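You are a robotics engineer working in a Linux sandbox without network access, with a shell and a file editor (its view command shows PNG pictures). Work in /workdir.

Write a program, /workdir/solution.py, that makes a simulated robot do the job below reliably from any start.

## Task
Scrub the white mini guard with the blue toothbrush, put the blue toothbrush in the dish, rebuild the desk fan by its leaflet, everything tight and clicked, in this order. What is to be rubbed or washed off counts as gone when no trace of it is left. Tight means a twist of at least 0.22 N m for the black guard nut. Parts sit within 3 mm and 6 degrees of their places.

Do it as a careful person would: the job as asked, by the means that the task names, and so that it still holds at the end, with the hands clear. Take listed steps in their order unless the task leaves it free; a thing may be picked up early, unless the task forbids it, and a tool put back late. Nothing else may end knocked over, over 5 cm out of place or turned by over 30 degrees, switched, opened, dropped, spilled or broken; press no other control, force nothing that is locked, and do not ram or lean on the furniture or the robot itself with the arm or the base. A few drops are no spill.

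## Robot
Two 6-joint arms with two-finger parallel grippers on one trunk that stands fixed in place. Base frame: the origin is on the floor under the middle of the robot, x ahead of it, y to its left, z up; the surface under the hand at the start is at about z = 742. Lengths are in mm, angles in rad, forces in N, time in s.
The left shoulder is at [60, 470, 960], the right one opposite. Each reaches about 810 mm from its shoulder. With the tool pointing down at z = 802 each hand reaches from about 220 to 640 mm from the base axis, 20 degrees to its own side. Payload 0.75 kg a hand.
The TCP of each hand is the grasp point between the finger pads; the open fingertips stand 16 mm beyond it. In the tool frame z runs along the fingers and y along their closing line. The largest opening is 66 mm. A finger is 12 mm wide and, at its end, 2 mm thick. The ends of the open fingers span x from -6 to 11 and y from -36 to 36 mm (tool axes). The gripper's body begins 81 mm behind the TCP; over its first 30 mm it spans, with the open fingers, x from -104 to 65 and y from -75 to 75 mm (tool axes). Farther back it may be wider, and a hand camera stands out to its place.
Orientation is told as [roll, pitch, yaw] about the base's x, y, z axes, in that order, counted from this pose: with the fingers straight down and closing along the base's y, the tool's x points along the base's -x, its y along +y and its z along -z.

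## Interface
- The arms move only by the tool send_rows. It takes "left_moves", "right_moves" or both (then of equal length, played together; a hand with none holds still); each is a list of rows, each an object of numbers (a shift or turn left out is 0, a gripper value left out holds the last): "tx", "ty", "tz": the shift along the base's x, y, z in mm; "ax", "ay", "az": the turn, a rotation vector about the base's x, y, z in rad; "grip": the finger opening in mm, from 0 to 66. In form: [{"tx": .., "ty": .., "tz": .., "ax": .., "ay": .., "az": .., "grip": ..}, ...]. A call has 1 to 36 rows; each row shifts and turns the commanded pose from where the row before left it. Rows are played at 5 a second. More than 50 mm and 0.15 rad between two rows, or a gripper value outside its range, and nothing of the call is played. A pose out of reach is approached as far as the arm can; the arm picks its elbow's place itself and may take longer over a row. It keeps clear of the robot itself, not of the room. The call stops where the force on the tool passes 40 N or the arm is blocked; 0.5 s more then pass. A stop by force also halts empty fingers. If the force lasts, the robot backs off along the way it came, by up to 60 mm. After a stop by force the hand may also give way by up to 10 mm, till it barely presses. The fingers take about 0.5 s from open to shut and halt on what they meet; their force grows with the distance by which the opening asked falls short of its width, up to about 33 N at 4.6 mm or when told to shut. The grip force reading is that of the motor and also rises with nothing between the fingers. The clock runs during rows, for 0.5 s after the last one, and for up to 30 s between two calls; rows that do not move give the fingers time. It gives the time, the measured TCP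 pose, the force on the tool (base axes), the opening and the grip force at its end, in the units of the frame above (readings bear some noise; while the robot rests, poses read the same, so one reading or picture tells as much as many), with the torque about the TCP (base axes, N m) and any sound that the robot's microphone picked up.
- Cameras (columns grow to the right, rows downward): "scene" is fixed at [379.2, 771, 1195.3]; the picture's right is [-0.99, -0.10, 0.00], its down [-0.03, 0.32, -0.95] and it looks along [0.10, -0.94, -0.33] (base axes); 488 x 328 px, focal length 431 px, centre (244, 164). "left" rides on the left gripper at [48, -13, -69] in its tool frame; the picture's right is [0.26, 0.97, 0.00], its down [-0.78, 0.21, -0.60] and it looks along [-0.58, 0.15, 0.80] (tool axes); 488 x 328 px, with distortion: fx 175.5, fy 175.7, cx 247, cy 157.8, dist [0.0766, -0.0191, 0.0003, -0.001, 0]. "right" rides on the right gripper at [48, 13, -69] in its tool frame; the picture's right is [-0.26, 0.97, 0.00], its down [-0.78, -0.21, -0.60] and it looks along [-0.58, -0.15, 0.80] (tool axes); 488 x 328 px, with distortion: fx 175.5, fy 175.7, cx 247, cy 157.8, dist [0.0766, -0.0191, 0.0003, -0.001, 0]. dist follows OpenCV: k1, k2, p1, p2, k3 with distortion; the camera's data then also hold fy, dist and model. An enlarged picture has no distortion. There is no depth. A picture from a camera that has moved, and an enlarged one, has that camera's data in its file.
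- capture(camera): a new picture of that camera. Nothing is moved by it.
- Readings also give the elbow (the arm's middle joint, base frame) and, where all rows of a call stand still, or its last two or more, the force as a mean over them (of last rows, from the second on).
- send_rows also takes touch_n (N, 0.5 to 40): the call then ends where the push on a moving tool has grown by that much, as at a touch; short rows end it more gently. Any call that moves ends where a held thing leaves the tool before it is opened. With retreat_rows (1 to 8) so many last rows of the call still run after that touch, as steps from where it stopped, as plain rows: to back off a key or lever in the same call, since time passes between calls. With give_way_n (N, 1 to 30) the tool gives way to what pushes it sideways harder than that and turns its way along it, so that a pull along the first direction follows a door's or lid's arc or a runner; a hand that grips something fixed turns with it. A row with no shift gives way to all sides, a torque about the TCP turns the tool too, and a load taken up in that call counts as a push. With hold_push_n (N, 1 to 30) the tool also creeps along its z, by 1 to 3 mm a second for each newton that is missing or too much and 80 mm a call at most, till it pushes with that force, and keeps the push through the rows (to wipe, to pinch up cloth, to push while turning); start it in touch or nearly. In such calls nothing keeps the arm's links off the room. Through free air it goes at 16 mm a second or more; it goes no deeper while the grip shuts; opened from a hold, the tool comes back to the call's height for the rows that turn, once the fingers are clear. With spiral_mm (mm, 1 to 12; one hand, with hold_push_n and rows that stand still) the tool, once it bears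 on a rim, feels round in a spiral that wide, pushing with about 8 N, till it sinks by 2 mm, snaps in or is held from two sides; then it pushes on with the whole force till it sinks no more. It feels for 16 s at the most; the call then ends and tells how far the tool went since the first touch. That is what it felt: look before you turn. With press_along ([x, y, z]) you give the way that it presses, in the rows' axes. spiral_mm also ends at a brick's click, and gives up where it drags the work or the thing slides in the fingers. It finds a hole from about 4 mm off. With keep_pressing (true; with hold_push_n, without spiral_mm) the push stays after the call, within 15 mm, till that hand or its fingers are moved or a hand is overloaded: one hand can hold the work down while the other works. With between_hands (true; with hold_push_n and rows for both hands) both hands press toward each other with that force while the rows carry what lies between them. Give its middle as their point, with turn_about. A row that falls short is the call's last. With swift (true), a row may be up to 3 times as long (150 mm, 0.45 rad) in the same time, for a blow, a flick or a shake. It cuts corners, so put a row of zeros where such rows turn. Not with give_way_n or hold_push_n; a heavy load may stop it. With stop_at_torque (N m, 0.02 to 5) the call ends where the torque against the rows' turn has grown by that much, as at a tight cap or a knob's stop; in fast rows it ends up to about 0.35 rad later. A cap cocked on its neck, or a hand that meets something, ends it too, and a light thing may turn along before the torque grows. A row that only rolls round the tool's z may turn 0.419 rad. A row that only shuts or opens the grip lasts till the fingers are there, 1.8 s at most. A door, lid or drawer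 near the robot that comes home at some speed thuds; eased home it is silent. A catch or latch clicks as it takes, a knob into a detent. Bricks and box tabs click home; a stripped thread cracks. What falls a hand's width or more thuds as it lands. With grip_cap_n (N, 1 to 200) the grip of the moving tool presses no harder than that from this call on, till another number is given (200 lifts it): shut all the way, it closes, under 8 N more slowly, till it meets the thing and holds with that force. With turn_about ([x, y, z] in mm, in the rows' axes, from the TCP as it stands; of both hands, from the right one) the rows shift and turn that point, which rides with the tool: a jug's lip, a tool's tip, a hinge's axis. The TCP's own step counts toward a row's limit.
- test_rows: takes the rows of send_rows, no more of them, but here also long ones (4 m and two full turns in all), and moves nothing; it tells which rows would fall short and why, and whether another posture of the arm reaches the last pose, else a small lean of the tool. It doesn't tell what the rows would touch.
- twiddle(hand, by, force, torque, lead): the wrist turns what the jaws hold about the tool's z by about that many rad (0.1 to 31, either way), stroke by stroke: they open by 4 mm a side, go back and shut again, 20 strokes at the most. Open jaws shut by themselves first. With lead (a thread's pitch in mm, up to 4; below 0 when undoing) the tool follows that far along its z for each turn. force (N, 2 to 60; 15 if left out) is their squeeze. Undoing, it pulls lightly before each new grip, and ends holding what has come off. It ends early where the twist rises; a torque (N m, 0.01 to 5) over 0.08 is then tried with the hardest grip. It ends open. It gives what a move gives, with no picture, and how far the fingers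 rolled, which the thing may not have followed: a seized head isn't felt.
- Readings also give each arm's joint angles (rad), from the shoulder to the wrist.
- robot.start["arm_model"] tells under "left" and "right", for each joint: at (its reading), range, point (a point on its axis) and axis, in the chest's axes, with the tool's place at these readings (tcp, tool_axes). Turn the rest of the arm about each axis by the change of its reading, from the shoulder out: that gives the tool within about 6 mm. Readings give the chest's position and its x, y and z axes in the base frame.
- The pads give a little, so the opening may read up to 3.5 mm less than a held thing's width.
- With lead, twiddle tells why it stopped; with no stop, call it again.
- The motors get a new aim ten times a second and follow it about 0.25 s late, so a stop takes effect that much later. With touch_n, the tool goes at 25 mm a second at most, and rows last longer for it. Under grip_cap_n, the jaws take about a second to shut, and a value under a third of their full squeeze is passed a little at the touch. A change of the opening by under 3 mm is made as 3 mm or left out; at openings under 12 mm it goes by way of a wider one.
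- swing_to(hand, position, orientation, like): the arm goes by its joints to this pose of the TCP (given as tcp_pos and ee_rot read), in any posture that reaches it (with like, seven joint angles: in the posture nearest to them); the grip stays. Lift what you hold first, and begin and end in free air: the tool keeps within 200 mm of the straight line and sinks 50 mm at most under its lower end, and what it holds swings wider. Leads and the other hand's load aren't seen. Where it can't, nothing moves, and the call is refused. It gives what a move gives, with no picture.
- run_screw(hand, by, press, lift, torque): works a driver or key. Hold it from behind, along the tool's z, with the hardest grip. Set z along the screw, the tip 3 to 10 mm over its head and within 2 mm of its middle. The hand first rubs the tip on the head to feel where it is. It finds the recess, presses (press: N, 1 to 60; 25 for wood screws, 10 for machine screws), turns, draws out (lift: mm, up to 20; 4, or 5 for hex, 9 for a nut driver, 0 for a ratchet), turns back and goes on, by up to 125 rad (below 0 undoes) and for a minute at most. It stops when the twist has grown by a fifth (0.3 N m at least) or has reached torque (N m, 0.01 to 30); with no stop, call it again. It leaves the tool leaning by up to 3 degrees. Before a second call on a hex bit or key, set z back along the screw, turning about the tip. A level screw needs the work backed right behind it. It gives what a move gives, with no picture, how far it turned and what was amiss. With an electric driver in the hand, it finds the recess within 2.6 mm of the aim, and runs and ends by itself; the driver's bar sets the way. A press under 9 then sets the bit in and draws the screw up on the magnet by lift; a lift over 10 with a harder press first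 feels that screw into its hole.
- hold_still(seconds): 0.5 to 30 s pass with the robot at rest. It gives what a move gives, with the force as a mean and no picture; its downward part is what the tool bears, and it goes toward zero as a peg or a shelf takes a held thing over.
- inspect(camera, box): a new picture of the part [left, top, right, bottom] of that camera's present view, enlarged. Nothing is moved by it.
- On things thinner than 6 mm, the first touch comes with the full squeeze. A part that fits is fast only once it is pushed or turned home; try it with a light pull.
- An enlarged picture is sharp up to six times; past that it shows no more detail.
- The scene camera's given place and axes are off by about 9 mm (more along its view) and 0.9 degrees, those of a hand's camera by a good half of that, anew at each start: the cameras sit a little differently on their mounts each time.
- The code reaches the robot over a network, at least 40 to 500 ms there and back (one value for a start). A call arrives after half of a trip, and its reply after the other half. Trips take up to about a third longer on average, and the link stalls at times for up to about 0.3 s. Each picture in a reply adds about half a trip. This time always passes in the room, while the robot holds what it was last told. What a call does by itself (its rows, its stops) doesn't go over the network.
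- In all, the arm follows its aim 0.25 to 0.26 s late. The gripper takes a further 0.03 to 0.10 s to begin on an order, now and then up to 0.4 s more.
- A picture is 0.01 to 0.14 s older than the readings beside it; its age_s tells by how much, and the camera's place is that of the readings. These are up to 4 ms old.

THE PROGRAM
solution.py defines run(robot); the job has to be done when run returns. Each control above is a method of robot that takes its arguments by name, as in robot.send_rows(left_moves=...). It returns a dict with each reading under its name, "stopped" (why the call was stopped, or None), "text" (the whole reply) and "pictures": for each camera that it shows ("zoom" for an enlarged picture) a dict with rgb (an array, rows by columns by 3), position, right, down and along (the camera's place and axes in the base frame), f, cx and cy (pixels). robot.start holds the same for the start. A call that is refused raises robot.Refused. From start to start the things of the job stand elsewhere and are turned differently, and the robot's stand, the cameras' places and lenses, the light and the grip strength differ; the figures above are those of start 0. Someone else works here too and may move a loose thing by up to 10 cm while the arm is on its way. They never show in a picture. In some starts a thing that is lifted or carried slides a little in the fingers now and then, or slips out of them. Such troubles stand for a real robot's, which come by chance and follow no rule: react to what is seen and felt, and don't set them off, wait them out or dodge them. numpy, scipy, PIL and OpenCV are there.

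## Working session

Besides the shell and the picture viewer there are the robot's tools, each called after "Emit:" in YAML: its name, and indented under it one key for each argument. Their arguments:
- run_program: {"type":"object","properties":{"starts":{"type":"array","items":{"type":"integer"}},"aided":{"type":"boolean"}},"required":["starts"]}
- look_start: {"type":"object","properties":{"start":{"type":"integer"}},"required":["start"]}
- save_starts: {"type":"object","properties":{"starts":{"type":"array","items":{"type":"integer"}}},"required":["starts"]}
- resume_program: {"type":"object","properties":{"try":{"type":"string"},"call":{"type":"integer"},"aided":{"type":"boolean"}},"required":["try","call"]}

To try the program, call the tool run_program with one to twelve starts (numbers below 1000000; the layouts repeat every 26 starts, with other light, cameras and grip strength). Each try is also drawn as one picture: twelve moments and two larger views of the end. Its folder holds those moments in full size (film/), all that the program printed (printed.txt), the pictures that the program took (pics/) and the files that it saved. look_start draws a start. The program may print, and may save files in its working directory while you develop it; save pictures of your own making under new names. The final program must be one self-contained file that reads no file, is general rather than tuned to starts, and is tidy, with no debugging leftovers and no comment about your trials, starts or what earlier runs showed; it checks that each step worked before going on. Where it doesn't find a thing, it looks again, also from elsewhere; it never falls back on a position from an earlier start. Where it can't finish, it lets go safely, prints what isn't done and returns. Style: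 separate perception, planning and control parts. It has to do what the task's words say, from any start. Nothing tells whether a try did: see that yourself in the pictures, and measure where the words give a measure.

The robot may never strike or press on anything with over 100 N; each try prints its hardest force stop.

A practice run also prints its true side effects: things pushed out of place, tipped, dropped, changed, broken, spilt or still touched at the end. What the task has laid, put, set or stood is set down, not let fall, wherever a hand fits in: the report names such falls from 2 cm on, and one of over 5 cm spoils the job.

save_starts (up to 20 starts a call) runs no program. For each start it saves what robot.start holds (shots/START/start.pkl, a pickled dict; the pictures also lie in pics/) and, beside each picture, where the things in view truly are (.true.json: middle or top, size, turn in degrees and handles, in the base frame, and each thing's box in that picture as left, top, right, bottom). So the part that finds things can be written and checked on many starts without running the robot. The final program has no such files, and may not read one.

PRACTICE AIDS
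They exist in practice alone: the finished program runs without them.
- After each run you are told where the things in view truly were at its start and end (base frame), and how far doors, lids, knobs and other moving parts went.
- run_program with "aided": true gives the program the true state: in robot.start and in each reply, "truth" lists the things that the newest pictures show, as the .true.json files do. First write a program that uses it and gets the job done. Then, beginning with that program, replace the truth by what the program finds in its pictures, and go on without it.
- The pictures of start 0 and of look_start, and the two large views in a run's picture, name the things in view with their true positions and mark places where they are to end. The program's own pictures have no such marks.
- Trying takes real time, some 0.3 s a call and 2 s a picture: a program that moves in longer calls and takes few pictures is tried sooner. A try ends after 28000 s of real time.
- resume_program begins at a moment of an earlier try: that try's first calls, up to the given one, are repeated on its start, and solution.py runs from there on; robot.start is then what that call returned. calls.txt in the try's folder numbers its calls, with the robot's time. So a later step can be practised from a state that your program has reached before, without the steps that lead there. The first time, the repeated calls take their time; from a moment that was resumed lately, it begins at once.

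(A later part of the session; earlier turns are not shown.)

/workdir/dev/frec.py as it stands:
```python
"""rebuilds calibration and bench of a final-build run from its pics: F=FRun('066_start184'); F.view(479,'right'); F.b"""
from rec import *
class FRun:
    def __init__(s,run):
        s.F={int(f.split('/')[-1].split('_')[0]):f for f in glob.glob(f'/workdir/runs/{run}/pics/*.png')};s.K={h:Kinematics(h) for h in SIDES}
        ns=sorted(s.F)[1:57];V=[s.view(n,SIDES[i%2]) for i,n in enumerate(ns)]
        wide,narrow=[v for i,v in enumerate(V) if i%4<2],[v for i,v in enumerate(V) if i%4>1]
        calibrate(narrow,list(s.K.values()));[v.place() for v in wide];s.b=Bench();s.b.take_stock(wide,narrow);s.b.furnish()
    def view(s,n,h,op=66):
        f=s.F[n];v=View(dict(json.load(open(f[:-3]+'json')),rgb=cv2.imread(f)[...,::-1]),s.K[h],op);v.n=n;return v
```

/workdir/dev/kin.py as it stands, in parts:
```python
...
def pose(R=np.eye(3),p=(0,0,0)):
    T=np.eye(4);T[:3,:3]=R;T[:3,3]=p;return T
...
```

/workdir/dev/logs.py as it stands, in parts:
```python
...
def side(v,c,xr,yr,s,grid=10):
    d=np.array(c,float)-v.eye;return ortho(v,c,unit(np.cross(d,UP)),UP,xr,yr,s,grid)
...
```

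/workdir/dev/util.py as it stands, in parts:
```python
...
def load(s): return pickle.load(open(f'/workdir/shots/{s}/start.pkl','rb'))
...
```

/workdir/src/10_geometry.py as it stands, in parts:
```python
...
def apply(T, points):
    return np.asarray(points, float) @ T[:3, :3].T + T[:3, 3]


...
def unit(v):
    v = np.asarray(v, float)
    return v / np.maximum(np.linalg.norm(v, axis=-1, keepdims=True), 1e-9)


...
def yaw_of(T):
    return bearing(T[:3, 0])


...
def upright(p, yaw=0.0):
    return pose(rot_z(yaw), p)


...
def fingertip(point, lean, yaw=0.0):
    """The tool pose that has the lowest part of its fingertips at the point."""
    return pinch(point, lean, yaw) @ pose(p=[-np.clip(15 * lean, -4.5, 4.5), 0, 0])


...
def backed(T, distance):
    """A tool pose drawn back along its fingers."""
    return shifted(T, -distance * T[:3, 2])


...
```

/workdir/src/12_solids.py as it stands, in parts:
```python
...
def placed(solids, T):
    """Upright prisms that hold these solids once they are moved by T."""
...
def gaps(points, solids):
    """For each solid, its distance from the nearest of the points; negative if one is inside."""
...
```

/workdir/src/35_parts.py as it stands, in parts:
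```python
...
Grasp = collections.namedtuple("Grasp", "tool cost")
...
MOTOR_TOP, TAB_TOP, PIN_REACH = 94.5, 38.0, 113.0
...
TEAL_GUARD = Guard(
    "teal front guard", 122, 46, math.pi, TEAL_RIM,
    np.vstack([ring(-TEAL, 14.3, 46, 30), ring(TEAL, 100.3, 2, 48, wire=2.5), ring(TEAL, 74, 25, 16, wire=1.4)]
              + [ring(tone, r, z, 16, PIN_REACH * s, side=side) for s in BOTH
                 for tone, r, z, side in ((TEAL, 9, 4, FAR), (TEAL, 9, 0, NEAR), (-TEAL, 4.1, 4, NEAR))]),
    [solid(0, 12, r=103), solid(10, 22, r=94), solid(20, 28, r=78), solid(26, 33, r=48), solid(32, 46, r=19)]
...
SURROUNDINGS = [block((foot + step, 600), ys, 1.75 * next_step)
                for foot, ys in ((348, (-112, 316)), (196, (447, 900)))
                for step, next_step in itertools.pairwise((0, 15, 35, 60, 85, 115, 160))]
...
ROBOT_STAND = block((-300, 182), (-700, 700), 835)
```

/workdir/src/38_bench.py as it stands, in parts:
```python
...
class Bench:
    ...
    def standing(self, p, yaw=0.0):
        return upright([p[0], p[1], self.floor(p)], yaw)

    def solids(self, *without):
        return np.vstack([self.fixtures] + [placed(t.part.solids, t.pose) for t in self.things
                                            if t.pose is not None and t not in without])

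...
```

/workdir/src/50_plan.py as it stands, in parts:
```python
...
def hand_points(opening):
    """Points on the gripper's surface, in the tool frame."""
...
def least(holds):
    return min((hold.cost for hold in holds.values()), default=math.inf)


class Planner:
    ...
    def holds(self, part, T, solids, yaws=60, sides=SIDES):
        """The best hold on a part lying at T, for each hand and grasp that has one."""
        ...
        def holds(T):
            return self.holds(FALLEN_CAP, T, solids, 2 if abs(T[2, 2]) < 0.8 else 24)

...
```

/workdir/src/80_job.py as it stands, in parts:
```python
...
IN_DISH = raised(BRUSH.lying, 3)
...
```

```bash
cd /workdir/dev && cat > an104.py <<'E'
"""teal guard moved: cost and swept gap of the best grasp, over the places round its usual one"""
from frec import *
K,b=pickle.load(open('/tmp/f307.pkl','rb'));hp=hand_points(58);P=Planner(b,K)
for mx,my in eval(sys.argv[1]):
    m=np.array([mx,my,742.]);b.motor.pose=upright(m,yaw_of(b.motor.pose))
    b.fixtures=np.vstack([ROBOT_STAND,placed(SURROUNDINGS,upright(m))])
    b.white.pose=upright(m+[0,0,96],0.02);b.impeller.pose=upright(m+[0,0,116]);b.nut.pose=upright(m+[0,0,98]);b.dish.pose=upright(m+[-120,-25,0],1.57);b.brush.pose=b.dish.pose@IN_DISH
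    b.caps[0].pose=b.standing(m+[0,300,0]);b.caps[1].pose=b.standing(m+[100,300,0]);S=b.solids(b.teal)
    print('motor',mx,my,' columns dy',list(range(-90,91,20)))
    for dx in range(0,-81,-16):
        s=''
        for dy in range(-90,91,20):
            if math.hypot(dx,dy)>100: s+='        .';continue
            T=upright(m+[230+dx,-15+dy,1],1.57);H=P.holds(TEAL_GUARD,T,S)
            if not H: s+='     none';continue
            (side,i),h=min(H.items(),key=lambda x:x[1].cost);G=h.pose@TEAL_GUARD.grasps[i].tool
            s+=' %s%3.0f/%3.0f'%(side[0],h.cost,min(gaps(apply(backed(G,w),hp),S).min() for w in range(0,56,5)))
        print('%4d'%dx,s,flush=True)
E
(python3 an104.py "[(445,-96),(395,-146),(495,-196)]" > /tmp/a1.txt &  python3 an104.py "[(445,-46),(445,-196),(395,-196)]" > /tmp/a2.txt; wait); cat /tmp/a1.txt /tmp/a2.txt
```

```text
motor 445 -96  columns dy [-90, -70, -50, -30, -10, 10, 30, 50, 70, 90]
   0  r  1/ 38 r  1/ 26 r  1/ 17 r  2/ 11 r  2/ 34 r  3/ 21 r 15/  8 r 17/ -2 r 38/ -3     none
 -16  r  1/ 26 r  1/ 14 r  1/ 21 r  1/  9 r  2/ 21 r  2/ 11 r 23/  1 r 24/ -3 r 38/ -9 r 42/ -3
 -32  r  0/ 22 r  1/ 10 r  1/  9 r  1/ 17 r  2/ 25 r  4/ 17 r 18/ 10 r 42/ -9 r 47/ -6 r 42/-10
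 -48         . r  0/ 12 r  1/ 13 r  2/ 20 r  2/ 12 r  7/  3 r 27/ -3 r 29/ -2 r 54/ -9        .
 -64         . r  1/ 10 r  1/ 12 r  2/ 13 r  4/ 17 r 22/ 11 r 37/ -3 r 46/ -3 r 63/-10        .
 -80         .        . r  1/ 30 r  2/ 14 r  2/ 12 r 12/  2 r 27/ -2 r 59/ -2        .        .
motor 395 -146  columns dy [-90, -70, -50, -30, -10, 10, 30, 50, 70, 90]
   0  r  0/ 53 r  0/ 47 r  0/ 30 r  0/ 12 r  0/ 16 r  1/ 13 r  1/ 12 r  1/  8 r  1/  9 r  2/ -2
 -16  r  0/ 45 r  0/ 35 r  0/ 22 r  0/ 20 r  0/  5 r  1/  6 r  1/  5 r  1/  9 r  2/ 14 r  3/ -2
 -32  r  0/ 31 r  0/ 21 r  0/ 14 r  0/ 10 r  1/ 15 r  1/  9 r  1/ 10 r  2/ 16 r  4/  1 r  4/  1
 -48         . r  0/ 11 r  0/ 13 r  0/ 10 r  1/ 13 r  1/ 11 r  1/ 11 r  2/  9 r  6/  5        .
 -64         . r  0/ 15 r  0/ 12 r  1/ 14 r  1/ 13 r  1/ 16 r  2/ 12 r  3/ 10 r 12/  6        .
 -80         .        . r  1/ 15 r  1/ 13 r  1/ 15 r  1/ 15 r  2/ 11 r  5/  3        .        .
motor 495 -196  columns dy [-90, -70, -50, -30, -10, 10, 30, 50, 70, 90]
   0  r  1/ 27 r  1/ 20 r  2/ 10 r  2/ 18 r  2/  3 r  8/ -2 r 29/ -3 r 18/ -2 r 37/ -3     none
 -16  r  1/ 14 r  1/ 14 r  2/ 20 r  2/  6 r  3/ 21 r  4/ 11 r 34/ -3 r 33/ -3 r 35/ -9 r 34/ -3
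 -32  r  1/ 15 r  1/ 23 r  1/  9 r  2/ 17 r  3/  7 r 25/ -3 r 21/ -9 r 40/ -9 r 42/ -9 r 40/-10
 -48         . r  1/ 12 r  1/ 13 r  3/ 20 r  6/ 12 r 17/  3 r 68/ -3 r 56/ -7 r 51/ -9        .
 -64         . r  1/ 11 r  2/ 22 r  2/ 13 r 11/  1 r 40/ -3 r 46/ -3 r 47/ -3 r 62/-10        .
 -80         .        . r  1/ 13 r  3/  5 r 22/ -1 r 39/ -3 r 82/-10 r 84/-10        .        .
motor 445 -46  columns dy [-90, -70, -50, -30, -10, 10, 30, 50, 70, 90]
   0  r  2/ 38 r  2/ 27 r  2/ 32 r  3/ 17 r  3/  3 r 13/ -2     none     none     none     none
 -16  r  1/ 26 r  1/ 14 r  2/ 12 r  2/ 25 r  3/ 21 r 12/ 11 r 50/ -3     none     none l  5/ 27
 -32  r  1/ 15 r  1/ 23 r  1/  9 r  2/ 17 r  3/  7 r 25/ -3 r 68/ -3 r 87/-10 l 10/  2 l  3/ 16
 -48         . r  1/ 12 r  1/ 13 r  2/ 18 r  3/ 12 r 17/  3 r 79/-10 l 66/ -3 l  3/ 10        .
 -64         . r  1/ 11 r  2/ 22 r  2/ 13 r 11/  1     none r 57/ -3 l 33/ -3 l 18/ -3        .
 -80         .        . r  1/ 13 r  3/ 19 r 11/ 12 r 39/ -3     none l 55/ -3        .        .
motor 445 -196  columns dy [-90, -70, -50, -30, -10, 10, 30, 50, 70, 90]
   0  r  0/ 44 r  0/ 30 r  1/ 17 r  1/ 11 r  1/ 14 r  2/ 18 r  2/  8 r  2/  8 r  2/ -3 r  3/ -1
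 -16  r  0/ 30 r  0/ 24 r  0/ 16 r  1/ 16 r  1/  5 r  1/  6 r  2/  5 r  3/  9 r  4/  1 r  5/ -1
 -32  r  0/ 31 r  0/ 20 r  0/ 11 r  1/ 16 r  1/ 22 r  2/ 16 r  2/ 10 r  8/  3 r 10/ -2 r 13/ -2
 -48         . r  0/ 11 r  0/ 13 r  1/ 11 r  2/  9 r  2/ 19 r  3/ 11 r 12/  6 r  8/ -3        .
 -64         . r  0/  9 r  1/ 12 r  1/ 19 r  1/ 12 r  2/ 11 r  8/  3 r 35/ -1 r 43/ -3        .
 -80         .        . r  1/  9 r  1/ 14 r  2/ 12 r  3/  9 r 18/ -0 r 37/ -2        .        .
motor 395 -196  columns dy [-90, -70, -50, -30, -10, 10, 30, 50, 70, 90]
   0  r  0/ 53 r  0/ 40 r  0/ 34 r  0/ 35 r  0/ 16 r  0/ 13 r  0/ 12 r  1/ 23 r  1/  9 r  1/  3
 -16  r  0/ 45 r  0/ 28 r  0/ 19 r  0/ 20 r  0/ 18 r  0/ 21 r  1/ 18 r  0/  9 r  1/ 14 r  1/ 11
 -32  r  0/ 31 r  0/ 20 r  0/ 14 r  0/ 10 r  1/ 15 r  1/ 15 r  1/ 15 r  1/ 16 r  1/ 11 r  1/  7
 -48         . r  0/ 23 r  0/ 19 r  0/ 10 r  1/ 13 r  1/ 12 r  1/ 11 r  2/  9 r  3/  7        .
 -64         . r  0/ 14 r  0/ 13 r  1/ 14 r  1/ 13 r  1/ 16 r  1/ 12 r  2/ 10 r  2/ 11        .
 -80         .        . r  1/ 15 r  1/ 17 r  1/ 15 r  1/ 15 r  2/ 11 r  3/ 12        .        .
```

```bash
cd /workdir; cd dev && cat > an105.py <<'E'
"""tight teal places: swept gap of the planner's grasp, straight / best slant, and of the best grasp+slant"""
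from frec import *
K,b=pickle.load(open('/tmp/f307.pkl','rb'));hp=hand_points(58);P=Planner(b,K)
W=[unit([x,y,-1]) for x in (0,-.4,.4,-.9,.9) for y in (0,-.4,.4)]
def sw(G,w,S):
    d=G[:3,:3]@w
    if d[2]<0.15:return -99
    return gaps((apply(G,hp)[None]+np.arange(0,56,5)[:,None,None]*d).reshape(-1,3),S).min()
for mx,my in eval(sys.argv[1]):
    m=np.array([mx,my,742.]);b.motor.pose=upright(m,yaw_of(b.motor.pose))
    b.fixtures=np.vstack([ROBOT_STAND,placed(SURROUNDINGS,upright(m))])
    b.white.pose=upright(m+[0,0,96],0.02);b.impeller.pose=upright(m+[0,0,116]);b.nut.pose=upright(m+[0,0,98]);b.dish.pose=upright(m+[-120,-25,0],1.57);b.brush.pose=b.dish.pose@IN_DISH
    b.caps[0].pose=b.standing(m+[0,300,0]);b.caps[1].pose=b.standing(m+[100,300,0]);S=b.solids(b.teal)
    S=S[gaps(m[None]+[200,0,60],S)<250]
    print('motor',mx,my,' columns dy',list(range(10,91,20)))
    for dx in range(0,-81,-16):
        s=''
        for dy in range(10,91,20):
            if math.hypot(dx,dy)>100: s+='                .';continue
            T=upright(m+[230+dx,-15+dy,1],1.57);H=P.holds(TEAL_GUARD,T,S)
            if not H: s+='             none';continue
            o=[]
            for (side,i),h in sorted(H.items(),key=lambda x:x[1].cost)[:12]:
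                G=h.pose@TEAL_GUARD.grasps[i].tool;g=[sw(G,w,S) for w in W];o.append((h.cost,g[0],max(g),int(np.argmax(g))))
                if o[0][1]>5:break
            s+='  %3.0f:%3.0f%3.0f%3.0f w%-2d'%(*o[0][:3],max(x[2] for x in o),o[0][3])
        print('%4d'%dx,s,flush=True)
E
(python3 an105.py "[(445,-96),(495,-196)]" > /tmp/a1.txt &  python3 an105.py "[(445,-46),(445,-196)]" > /tmp/a2.txt; wait); cat /tmp/a1.txt /tmp/a2.txt
```

```text
motor 445 -96  columns dy [10, 30, 50, 70, 90]
   0     3: 21 21 21 w0    15:  8  9  9 w2    17: -2 -0  4 w2    38: -3  1  1 w14             none
 -16     2: 11 16 16 w2    23:  1  2  6 w2    24: -3 -0  2 w8    38: -9 -0 -0 w13   42: -3 -2 -2 w2 
 -32     4: 17 17 17 w2    18: 10 10 10 w2    42: -9 -2 -0 w9    47: -6 -1 -1 w14   42:-10 -3 -1 w14
 -48     7:  3  3  3 w2    27: -3 -2 -1 w5    29: -2 -1 -1 w5    54: -9 -3 -2 w11                .
 -64    22: 11 11 11 w0    37: -3 -2 -2 w11   46: -3 -2 -1 w5    63:-10 -7 -1 w5                 .
 -80    12:  2  2  2 w2    27: -2 -2 -1 w0    59: -2 -2 -2 w0                 .                .
motor 495 -196  columns dy [10, 30, 50, 70, 90]
   0     8: -2  8 12 w14   29: -3  4 12 w14   18: -2 -0  4 w2    37: -3  1  1 w14             none
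 -16     4: 11 16 16 w2    34: -3 -1  3 w11   33: -3 -1  1 w6    35: -9 -0 -0 w13   34: -3 -2 -1 w2 
 -32    25: -3  1  5 w2    21: -9 -2  1 w9    40: -9 -2 -0 w9    42: -9 -3 -1 w3    40:-10 -3 -1 w14
 -48    17:  3  3  3 w2    68: -3 -1 -1 w1    56: -7 -2 -1 w5    51: -9 -3 -2 w11                .
 -64    40: -3 -1 -1 w10   46: -3 -2 -2 w9    47: -3 -2 -1 w5    62:-10 -7 -1 w5                 .
 -80    39: -3 -2 -2 w5    82:-10 -8 -8 w9    84:-10 -9 -8 w3                 .                .
motor 445 -46  columns dy [10, 30, 50, 70, 90]
   0    13: -2  8  8 w14             none             none             none             none
 -16    12: 11 16 16 w2    50: -3 -2 -2 w8              none             none    5: 27 31 31 w1 
 -32    25: -3  1  5 w2    68: -3  1  1 w5    87:-10 -3 -2 w14   10:  2  7 11 w1     3: 16 20 20 w1 
 -48    17:  3  3  3 w2    79:-10 -6 -6 w5    66: -3 -2 -1 w12    3: 10 11 11 w1                 .
 -64              none   57: -3 -3 -2 w5    33: -3 -1 -1 w5    18: -3 -2 -2 w4                 .
 -80    39: -3 -2 -2 w5              none   55: -3 -2 -2 w4                 .                .
motor 445 -196  columns dy [10, 30, 50, 70, 90]
   0     2: 18 18 18 w0     2:  8  9  9 w2     2:  8 20 20 w9     2: -3  9 22 w2     3: -1  7 24 w5 
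 -16     1:  6 10 10 w4     2:  5  9  9 w9     3:  9 14 14 w10    4:  1  9 11 w4     5: -1  9 16 w11
 -32     2: 16 16 16 w0     2: 10 11 11 w2     8:  3  3  3 w0    10: -2  4  4 w1    13: -2  9  9 w9 
 -48     2: 19 19 19 w0     3: 11 11 11 w0    12:  6  6  6 w0     8: -3  3  3 w4                 .
 -64     2: 11 11 11 w0     8:  3  3  3 w2    35: -1  1  1 w1    43: -3 -2 -1 w9                 .
 -80     3:  9  9  9 w0    18: -0 -0  4 w2    37: -2 -2 -1 w0                 .                .
```

```bash
cd /workdir; grep -n "FALLEN_CAP = " -B8 -A6 src/35_parts.py; cd dev && cat > an106.py <<'E'
"""tight teal places: cost of the best lug grasp"""
from frec import *
K,b=pickle.load(open('/tmp/f307.pkl','rb'));P=Planner(b,K)
G=tuple(Grasp(pose(p=[-PIN_REACH,0,0])@fingertip([-2*math.cos(t),-2*math.sin(t),1.0],l*s,t+(s<0)*math.pi),3*l*l+30*max(0,l*s-0.6)) for t in np.arange(-2,3)*0.26 for s,ls in ((1,(.2,.4,.6,.7,.8)),(-1,(.6,.7,.8,.9,1.,1.1))) for l in ls)
LUG=dataclasses.replace(TEAL_GUARD,grasps=G,width=18,opening=27)
for mx,my in eval(sys.argv[1]):
    m=np.array([mx,my,742.]);b.motor.pose=upright(m,yaw_of(b.motor.pose))
    b.fixtures=np.vstack([ROBOT_STAND,placed(SURROUNDINGS,upright(m))])
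    b.white.pose=upright(m+[0,0,96],0.02);b.impeller.pose=upright(m+[0,0,116]);b.nut.pose=upright(m+[0,0,98]);b.dish.pose=upright(m+[-120,-25,0],1.57);b.brush.pose=b.dish.pose@IN_DISH
    b.caps[0].pose=b.standing(m+[0,300,0]);b.caps[1].pose=b.standing(m+[100,300,0]);S=b.solids(b.teal)
    print('motor',mx,my,' columns dy',list(range(10,91,20)))
    for dx in range(0,-81,-16):
        s=''
        for dy in range(10,91,20):
            if math.hypot(dx,dy)>100: s+='                  .';continue
            T=b.standing(m+[230+dx,-15+dy,0],1.57);k=least(P.holds(TEAL_GUARD,T,S));H=P.holds(LUG,T,S)
            if not H: s+='   %3.0f:         none'%k;continue
            (side,i),h=min(H.items(),key=lambda x:x[1].cost);s+='   %3.0f: %s%3.0f t%2d l%2d'%(k,side[0],h.cost,i//11-2,i%11)
        print('%4d'%dx,s,flush=True)
E
(python3 an106.py "[(445,-96),(495,-196)]" > /tmp/a1.txt &  python3 an106.py "[(445,-46),(445,-196)]" > /tmp/a2.txt; wait); cat /tmp/a1.txt /tmp/a2.txt; python3 - <<'E'
import cv2,numpy as np
a=[cv2.imread(f'/workdir/runs/084_start307/pics/{n}_zoom.png') for n in (848,797,974)]
cv2.imwrite('/workdir/v/a.png',np.hstack([cv2.resize(i,(600,403)) for i in a[:2]]))
E
```

```text
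179-    round_grasps(4.5, SMALL_LEANS), width=40.6, opening=53, sure_fit=0.45)
180-
181-CAP = Cap(
182-    "orange rim cap", 12, 16, 0,
183-    halo(ORANGE, 0.45, 4, 4, 19) + halo(RED, 0.16, 4, 4, 19),
184-    drum(ORANGE, 7.9, 0, 14.4), [solid(0, 16, r=8)],
185-    round_grasps(5.5, SMALL_LEANS), width=14.8, opening=26, sure_fit=0.57,
186-    tumbles=(pose(), *(tipped_cap(k * math.pi / 12, math.pi / 2) for k in range(12))))
187:FALLEN_CAP = dataclasses.replace(CAP, grasps=[Grasp(pinch(CAP_MIDDLE, s * lean, 0, 3), 0)
188-                                              for lean in np.arange(0.57, 2.6, 0.1) for s in BOTH])
189-
190-BRUSH_HEAD = np.array([85.0, 0.0, 8.7])
191-BRISTLE_TIP = np.array([94.0, 0.0, 3.0])
192-BRUSH_AXIS = pose(rot_y(0.08), [0, 0, 20])
193-HANDLE_AXIS = pose(p=[0, 0, 23.8])
motor 445 -96  columns dy [10, 30, 50, 70, 90]
   0      3: r 24 t-2 l 2    16: r 25 t-2 l 5    15: r 27 t-2 l 6    36: r 31 t-2 l 4   inf: r 38 t-2 l 4
 -16      2: r 24 t-2 l 1    19: r 24 t-2 l 2    20: r 24 t-2 l 2    37: r 25 t-2 l 2    42: r 26 t-2 l 6
 -32      4: r 20 t-2 l 1    19: r 20 t-2 l 1    43: r 22 t-2 l 1    48: r 24 t-2 l 2    42: r 24 t-2 l 2
 -48      7: r 19 t-2 l 1    27: r 19 t-2 l 1    29: r 20 t-2 l 1    55: r 20 t-2 l 1                  .
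 -64     23: r 19 t-2 l 1    34: r 19 t-2 l 1    45: r 20 t-1 l 1    58: r 24 t-1 l 5                  .
 -80     12: r 19 t-2 l 1    28: r 19 t-1 l 1    58: r 20 t 0 l 1                  .                  .
motor 495 -196  columns dy [10, 30, 50, 70, 90]
   0      7:         none    29:         none    15:         none    35:         none   inf:         none
 -16      4: r 34 t-2 l 4    28: r 35 t-2 l 4    32: r 39 t-2 l 4    34: r 45 t-2 l 4    34:         none
 -32     25: r 24 t-2 l 2    23: r 25 t-2 l 2    42: r 25 t-2 l 5    44: r 26 t-2 l 6    40: r 27 t-2 l 6
 -48     18: r 21 t-2 l 1    67: r 21 t-2 l 1    58: r 24 t-2 l 2    53: r 24 t-2 l 2                  .
 -64     32: r 20 t-2 l 1    41: r 20 t-2 l 1    47: r 22 t-2 l 1    56: r 25 t-1 l 5                  .
 -80     40: r 19 t-2 l 1    70: r 20 t-1 l 1    79: r 24 t-1 l 5                  .                  .
motor 445 -46  columns dy [10, 30, 50, 70, 90]
   0     12: r 28 t-2 l 6   inf: r 33 t-2 l 4   inf: r 47 t-2 l 4   inf: l 51 t 2 l 4   inf: l 34 t 2 l 4
 -16     13: r 24 t-2 l 2    47: r 26 t-2 l 5   inf: r 28 t-2 l 6   inf: l 27 t 2 l 6     5: l 26 t 2 l 6
 -32     25: r 24 t-2 l 2    70: r 24 t-2 l 2    86: r 24 t-2 l 2    10: l 24 t 2 l 2     3: l 24 t 2 l 2
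 -48     17: r 20 t-2 l 1    86: r 21 t-2 l 1    67: r 24 t-2 l 2     4: l 24 t 2 l 2                  .
 -64     39: r 19 t-2 l 1    52: r 20 t-2 l 1    31: r 22 t-2 l 1    16: l 20 t 2 l 1                  .
 -80     40: r 19 t-2 l 1    88: r 20 t-1 l 1    57: l 20 t 2 l 1                  .                  .
motor 445 -196  columns dy [10, 30, 50, 70, 90]
   0      2: r 20 t-2 l 1     2: r 21 t-2 l 1     3: r 23 t-2 l 1     2: r 24 t-2 l 2     3: r 24 t-2 l 2
 -16      1: r 19 t-2 l 1     2: r 20 t-2 l 1     3: r 20 t-2 l 1     5: r 20 t-2 l 1     5: r 21 t-2 l 1
 -32      2: r 19 t-2 l 1     2: r 19 t-2 l 1     8: r 19 t-2 l 1    12: r 19 t-2 l 1    13: r 20 t-2 l 1
 -48      2: r 19 t-2 l 1     3: r 19 t-2 l 1    12: r 19 t-2 l 1     8: r 19 t-2 l 1                  .
 -64      2: r 19 t-2 l 1     8: r 19 t-2 l 1    36: r 19 t-1 l 1    41: r 20 t 0 l 1                  .
 -80      3: r 19 t-2 l 1    18: r 19 t-1 l 1    36: r 19 t 0 l 1                  .                  .
```

View /workdir/v/a.png

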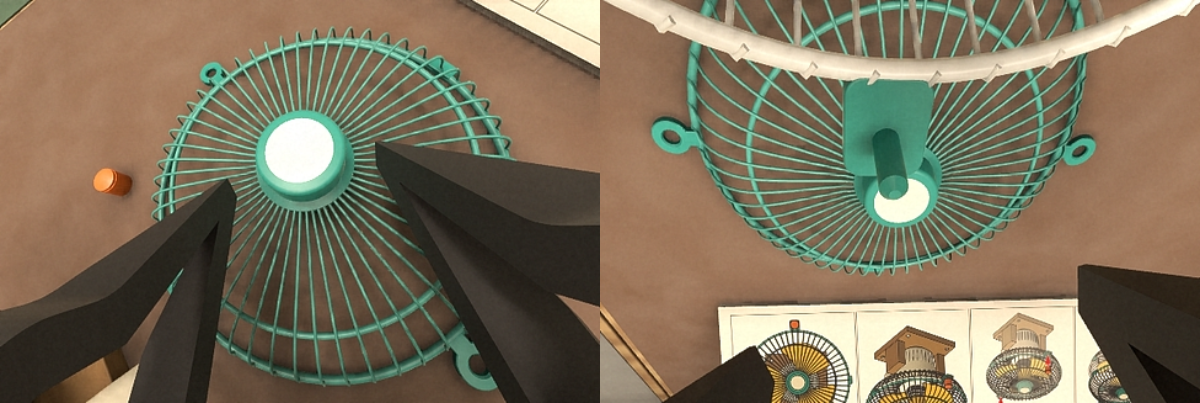

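```bash
cd /workdir; grep -n "def fetch_brush" -A22 src/80_job.py; grep -n "def rolled_brush" -A14 src/35_parts.py; grep -n "^class Guard" -A22 src/35_parts.py; cat dev/spy.py | head -150; cat dev/ed.py
```

```text
92:    def fetch_brush(self):
93-        """Gets the brush into the right hand by its head. If it has been dropped, it is first laid on its bristles."""
94-        brush = self.bench.brush
95-        self.hands.put_back(brush)
96-        for _ in range(6):
97-            self.locate(brush)
98-            if not (leg := self.planner.rescuing_leg()):
99-                self.fetch(brush, self.brush_bed)
100-                return
101-            self.hands.carry(brush, leg)
102-            brush.lost = True
103-        raise Trouble("the toothbrush does not come to lie on its bristles")
104-
105-    def scrub(self):
106-        """The left hand holds the guard and turns it, since the brush would drag it along."""
107-        guard = self.bench.white
108-        self.hands.put_back(guard)
109-        self.locate(guard)
110-        if leg := self.planner.scrubbing_leg(brush_held=self.right.load is not None):
111-            self.hands.carry(guard, leg)
112-        force, dusty_before = 4.5, math.inf
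113-        for _ in range(16):
114-            if not (spots := self.look_for_dust()):
220:def rolled_brush(roll):
221-    """The brush as a part that lies rolled by this angle and is carried by its handle."""
222-    grasps = [Grasp(HANDLE_AXIS @ pose(rot([-roll, 0, 0])) @ pinch([x, 0, 0], lean, yaw, 2.5), 3 * lean ** 2 + (x / 18 + 1.6) ** 4)
223-              for x, lean, yaw in itertools.product((-62, -48, -30, -10, 6), np.arange(-0.75, 0.8, 0.25), (0, math.pi))]
224-    return dataclasses.replace(BRUSH, grasps=grasps, opening=24, hands=SIDES, lying=BRUSH.lying @ brush_roll(roll))
225-
226-
227-DISH = Part(
228-    "dish", 116, 13, math.pi,
229-    stripe(LIGHT, 0.4, 3, (-90, -45, 0, 45, 90), 17, 35)
230-    + marks(LIGHT, 0.4, 3, [(99 * s, 10 * t) for s in BOTH for t in BOTH], [(119 * s, 10 * t) for s in BOTH for t in BOTH]),
231-    np.vstack([rod(LIGHT, (-100, 28 * s, 12), (100, 28 * s, 12), 1.3, 12) for s in BOTH]
232-              + [rod(LIGHT, (111 * s, -20, 12), (111 * s, 20, 12), 1.3, 5) for s in BOTH]),
233-    [solid(0, 3, half=(110, 27)), solid(0, 13, half=(100, 17), r=13, hole=7)])
234-
90:class Guard(Part):
91-    """A wire guard. Its rings match at any turn, so that only its two tabs tell how it is turned."""
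92-
93-    hub: list = None
94-    rim: list = None
95-
96-    def rating(self, fit):
97-        return min(fit.share, fit.turn_share + 0.15)
98-
99-    def best_turn(self, T, views, limit):
100-        return max((fit_edges(self.edges, T @ pose(rot_z(turn)), views, leeway(1, 0.5, 0.005, 0.03), 5)
101-                    for turn in np.arange(0.05 - limit, limit, 0.1)), key=lambda fit: fit.turn_share)
102-
103-    def fit_near(self, guess, views, freedom, reach=10.0):
104-        """The best fit near a guess, or at another turn if the tabs clearly match better there."""
105-        fit = super().fit_near(guess, views, freedom, reach)
106-        limit = math.pi / 2 if len(views) > 1 and fit.turn_share < 0.55 else 0.5
107-        turned = self.best_turn(fit.pose, views, limit) if fit.share > GOOD_FIT else fit
108-        return turned if turned.turn_share > fit.turn_share + 0.26 / len(views) else fit
109-
110-    def leaning_fits(self, foot, views):
111-        """Fits for the guard if it leans on something that stands at `foot`."""
112-        for guess in leaning_hubs(self.hub, foot, views):
"""dev-only tracing: trace.txt, fit overlays (fits/), views.pkl (jpeg), checkpoints (ck.pkl)"""
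import pickle,time,os,sys,glob,json,numpy as np,cv2,math,traceback
np.set_printoptions(precision=1,suppress=True,linewidth=200)
def install(G,resume=None,stop=None,exp=None,troubles=4,drops=None,skip=(),tries=None):
    cv2.setNumThreads(1)
    if isinstance(resume,list): resume=next((r for r in resume if r[0].split('start')[-1]==os.getcwd().split('start')[-1]),None)
    S=dict(n=0,t=0,job=None,fit=0,depth=0);f=open('trace.txt','w',buffering=1);os.makedirs('fits',exist_ok=True);data=open('data.pkl','wb')
    def say(*a): print('%d %.0f'%(S['n'],S['t']),*a,file=f)
    def dump(*a): pickle.dump(a,data);data.flush()
    def pr(*a):
        say('!!',*a);S['tr']=S.get('tr',0)+1
        if S['tr']>=troubles and not exp: raise SystemExit
    G['print']=pr;G['say']=say
    six=lambda d:' '.join('%.1f'%x for x in d[:3])+' /'+' '.join('%.0f'%(x*1e3) for x in d[3:])
    call0=G['Link'].call
    def call(self,name,**k):
        cut=False
        if drops and name=='send_rows' and S.get('fuse') is not None:
            for h,a in S['job'].hands.arms.items():
                rows=k.get(h+'_moves')
                if rows and a.load and any(x.name=='travel' for x in traceback.extract_stack()):
                    i=S['fuse'];S['fuse']-=len(rows)
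                    if i<len(rows):
                        rows=[dict(x) for x in (rows+[{},{}])[:i+3]]+[{'grip':0.},{},{}];rows[i]['grip']=min(66.,a.opening+22);k[h+'_moves']=rows;cut=True;S['fuse']=None
        r=call0(self,name,**k)
        if cut: r['stopped']='TEST DROP: the held thing left the tool'
        S['n']+=1;S['t']=r.get('time',S['t'])
        if r.get('stopped') or r.get('heard'): say('**',name,r.get('stopped'),r.get('heard'))
        if name=='send_rows' and S['job']: dump('rows',S['n'],k,{x:y for x,y in r.items() if x not in('text','pictures','truth')},{h:a.command for h,a in S['job'].hands.arms.items()})
        return r
    def state(job):
        b=job.bench;ix=lambda t:None if t is None else b.things.index(t)
        return dict(rest=b.brush_rest,things=[{k:v for k,v in t.__dict__.items() if k!='part'} for t in b.things],plane=b.plane,fixtures=b.fixtures,dusty=job.dusty_level,
             gauged={(s,ix(t)):v for (s,t),v in job.gauged.items()},arms={h:(a.kin.joint_error,a.kin.mount_error,a.command,a.lead,ix(a.load),a.grasp) for h,a in job.hands.arms.items()})
    G['Link'].call=call
    v0=G['View'].__init__
    def vinit(self,p,kin,op):
        v0(self,p,kin,op);self.n=S['n'];dump('view',S['n'],dict(p,rgb=cv2.imencode('.png',self.rgb)[1]),kin.sign,op)
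    G['View'].__init__=vinit
    fit0=G['fit_edges'];parts=[p for p in G.values() if isinstance(p,G['Part'])]
    def fit(E,T,V,fr,reach=8.):
        r=fit0(E,T,V,fr,reach);nm=next((p.name for p in parts if p.edges is E),'?');who=next(x.name for x in traceback.extract_stack()[-2::-1] if x.name not in('fit_near','match','fit_standing','fit_loosely','fit_held','<genexpr>','<listcomp>'))
        if sys._getframe(1).f_code.co_name=='<genexpr>': return r
        dump('fit',S['n'],nm,T,[v.n for v in V],fr,reach,r.pose,r.share,who)
        if sys._getframe(1).f_code.co_name not in('fit_loosely','fit_held') and who not in('fit_tumbled','fit_fallen','leaning_fits'): say('  fit',nm.split()[0],who,'%.2f/%.1f'%r[1:],'at',r.pose[:3,3],'d',six(G['difference'](r.pose,T)))
        return r
    G['fit_edges']=fit
    def wrap(owner,name,before=None,after=None):
        g=G[name] if owner is None else getattr(G[owner],name);static=owner and isinstance(G[owner].__dict__[name],staticmethod)
        def w(*a,**k):
            if before: before(*a,**k)
            n=S['n'];r=g(*a,**k);S['used']=S['n']-n
            if after: after(r,*a,**k)
            return r
        if owner is None: G[name]=w
        else: setattr(G[owner],name,staticmethod(w) if static else w)
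    def cal(r,V,K): say('cal %.2f'%r,*[np.r_[k.joint_error*1e3,k.mount_error[:3]] for k in K]);dump('cal',[(k.sign,k.joint_error,k.mount_error) for k in K])
    wrap(None,'calibrate',after=cal)
    wrap(None,'fit_held',after=lambda r,E,T,*a:say('  held',next(p.name for p in parts if p.edges is E).split()[0],'%.2f'%r.share,'at',r.pose[:3,3],'d',six(G['difference'](r.pose,T))))
    wrap(None,'dustiness',after=lambda r,*a:say('  dust',''.join('?' if x!=x else '%x'%min(15,round(x*100)) for x in r)))
    wrap('Hands','pick',lambda s,t,l:say('pick',t.part.name,l.side,'cost %.0f lean %.2f'%(l.cost,math.acos(-(l.start@l.grasp.tool)[2,2])),l.start[:3,3],'->',l.end[:3,3]))
    def fuse(s,t,l):
        if not(drops and 'blue' in drops and 'white' in t.part.name and s.holder(s.bench.brush)): S['fuse']=None
        rng=S.setdefault('rng',np.random.default_rng(int(os.getcwd().split('start')[-1])));done=S.setdefault('dropped',[])
        if drops and 'blue' in t.part.name:
            if l.grasp.tool[0,3]>50 and done.count(t)<drops.get('blue',0): done.append(t);S['fuse']=int(rng.integers(8,110))
        elif drops and t not in done:
            done.append(t)
            if rng.random()<drops.get(t.part.name.split()[0],0): S['fuse']=int(rng.integers(3,19))
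    wrap('Hands','pick',fuse)
    wrap('Hands','take',after=lambda r,s,a,*x:say('  took',a.opening))
    for n in('set_down','touch','turn_in_place','search','recover','fit_on'): wrap('Hands',n,lambda *a,n=n,**k:say(n))
    wrap('Hands','descend',after=lambda r,a,g,*x:say('  descend',r,six(G['difference'](a.pose,g)),a.reading('ft_force')))
    wrap('Arm','settle',after=lambda r,a,T,tol=.6,tries=8:tol<1 and say('  settle',S['used'],six(G['difference'](a.pose,T))))
    wrap('Arm','relax',lambda a:say('  relax',sys._getframe(2).f_code.co_name,a.pose[:3,3],a.reading('ft_force'),a.reading('moment')[2]))
    def ck(job,name,step):
        say('=====',name,'cpu %.0f'%time.process_time());dump('ck',S['n'],S['t'],name,state(job))
        if stop and stop in name: raise SystemExit
    wrap('Job','persist',ck)
    def run(robot):
        if resume:
            D=records(resume[0]);c=[d for d in D if d[0]=='ck' and resume[1] in d[3]][0];st=c[4];S['n']=c[1]
            robot.start['pictures']=[d for d in D if d[0]=='start'][0][1]
        dump('start',robot.start['pictures'])
        job=S['job']=G['Job'](robot)
        if resume:
            b=job.bench;b.plane,b.fixtures,job.dusty_level=st['plane'],st['fixtures'],st['dusty']
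            for t,d in zip(b.things,st['things']): t.__dict__.update(d)
            b.brush_rest=st.get('rest',b.brush.pose)
            job.gauged={(s,b.things[i]):v for (s,i),v in st['gauged'].items()}
            for h,a in job.hands.arms.items():
                a.kin.joint_error,a.kin.mount_error,a.command,a.lead,i,a.grasp=st['arms'][h];a.load=None if i is None else b.things[i]
            cal(0,0,[a.kin for a in job.hands.arms.values()]);steps=job.steps();i=[n for n,_ in steps].index(c[3]);job.steps=lambda:steps[i:];job.left.pause();[a.anchor() for a in job.hands.arms.values()]
        if skip: st0=[x for x in job.steps() if not any(w in x[0] for w in skip)];job.steps=lambda:st0
        if tries: job.TRIES=tries
        try:
            if exp: exec(compile(open('/workdir/dev/'+exp).read(),exp,'exec'),dict(G,job=job,S=S,D=D if resume else None,six=six))
            else: job.run()
        except SystemExit: pass
        except Exception: say('CRASH',traceback.format_exc(-3));print('CRASH')
    G['run']=run
def records(run):
    f=open(glob.glob(f'/workdir/runs/{run}*/data.pkl')[0] if not os.path.exists(f'/workdir/runs/{run}') else f'/workdir/runs/{run}/data.pkl','rb');D=[]
    while True:
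        try: D.append(pickle.load(f))
        except Exception: return D
import glob
def F(k): return glob.glob(f'/workdir/src/{k}*.py')[0] if str(k).isdigit() else '/workdir/'+k
def sub(f,a,b):
    f=F(f);s=open(f).read();assert s.count(a)==1,(f,a,s.count(a));open(f,'w').write(s.replace(a,b))
def span(f,a,b,new):
    f=F(f);s=open(f).read();i=s.index(a);j=s.index(b,i) if b else len(s);open(f,'w').write(s[:i]+new+s[j:])
```

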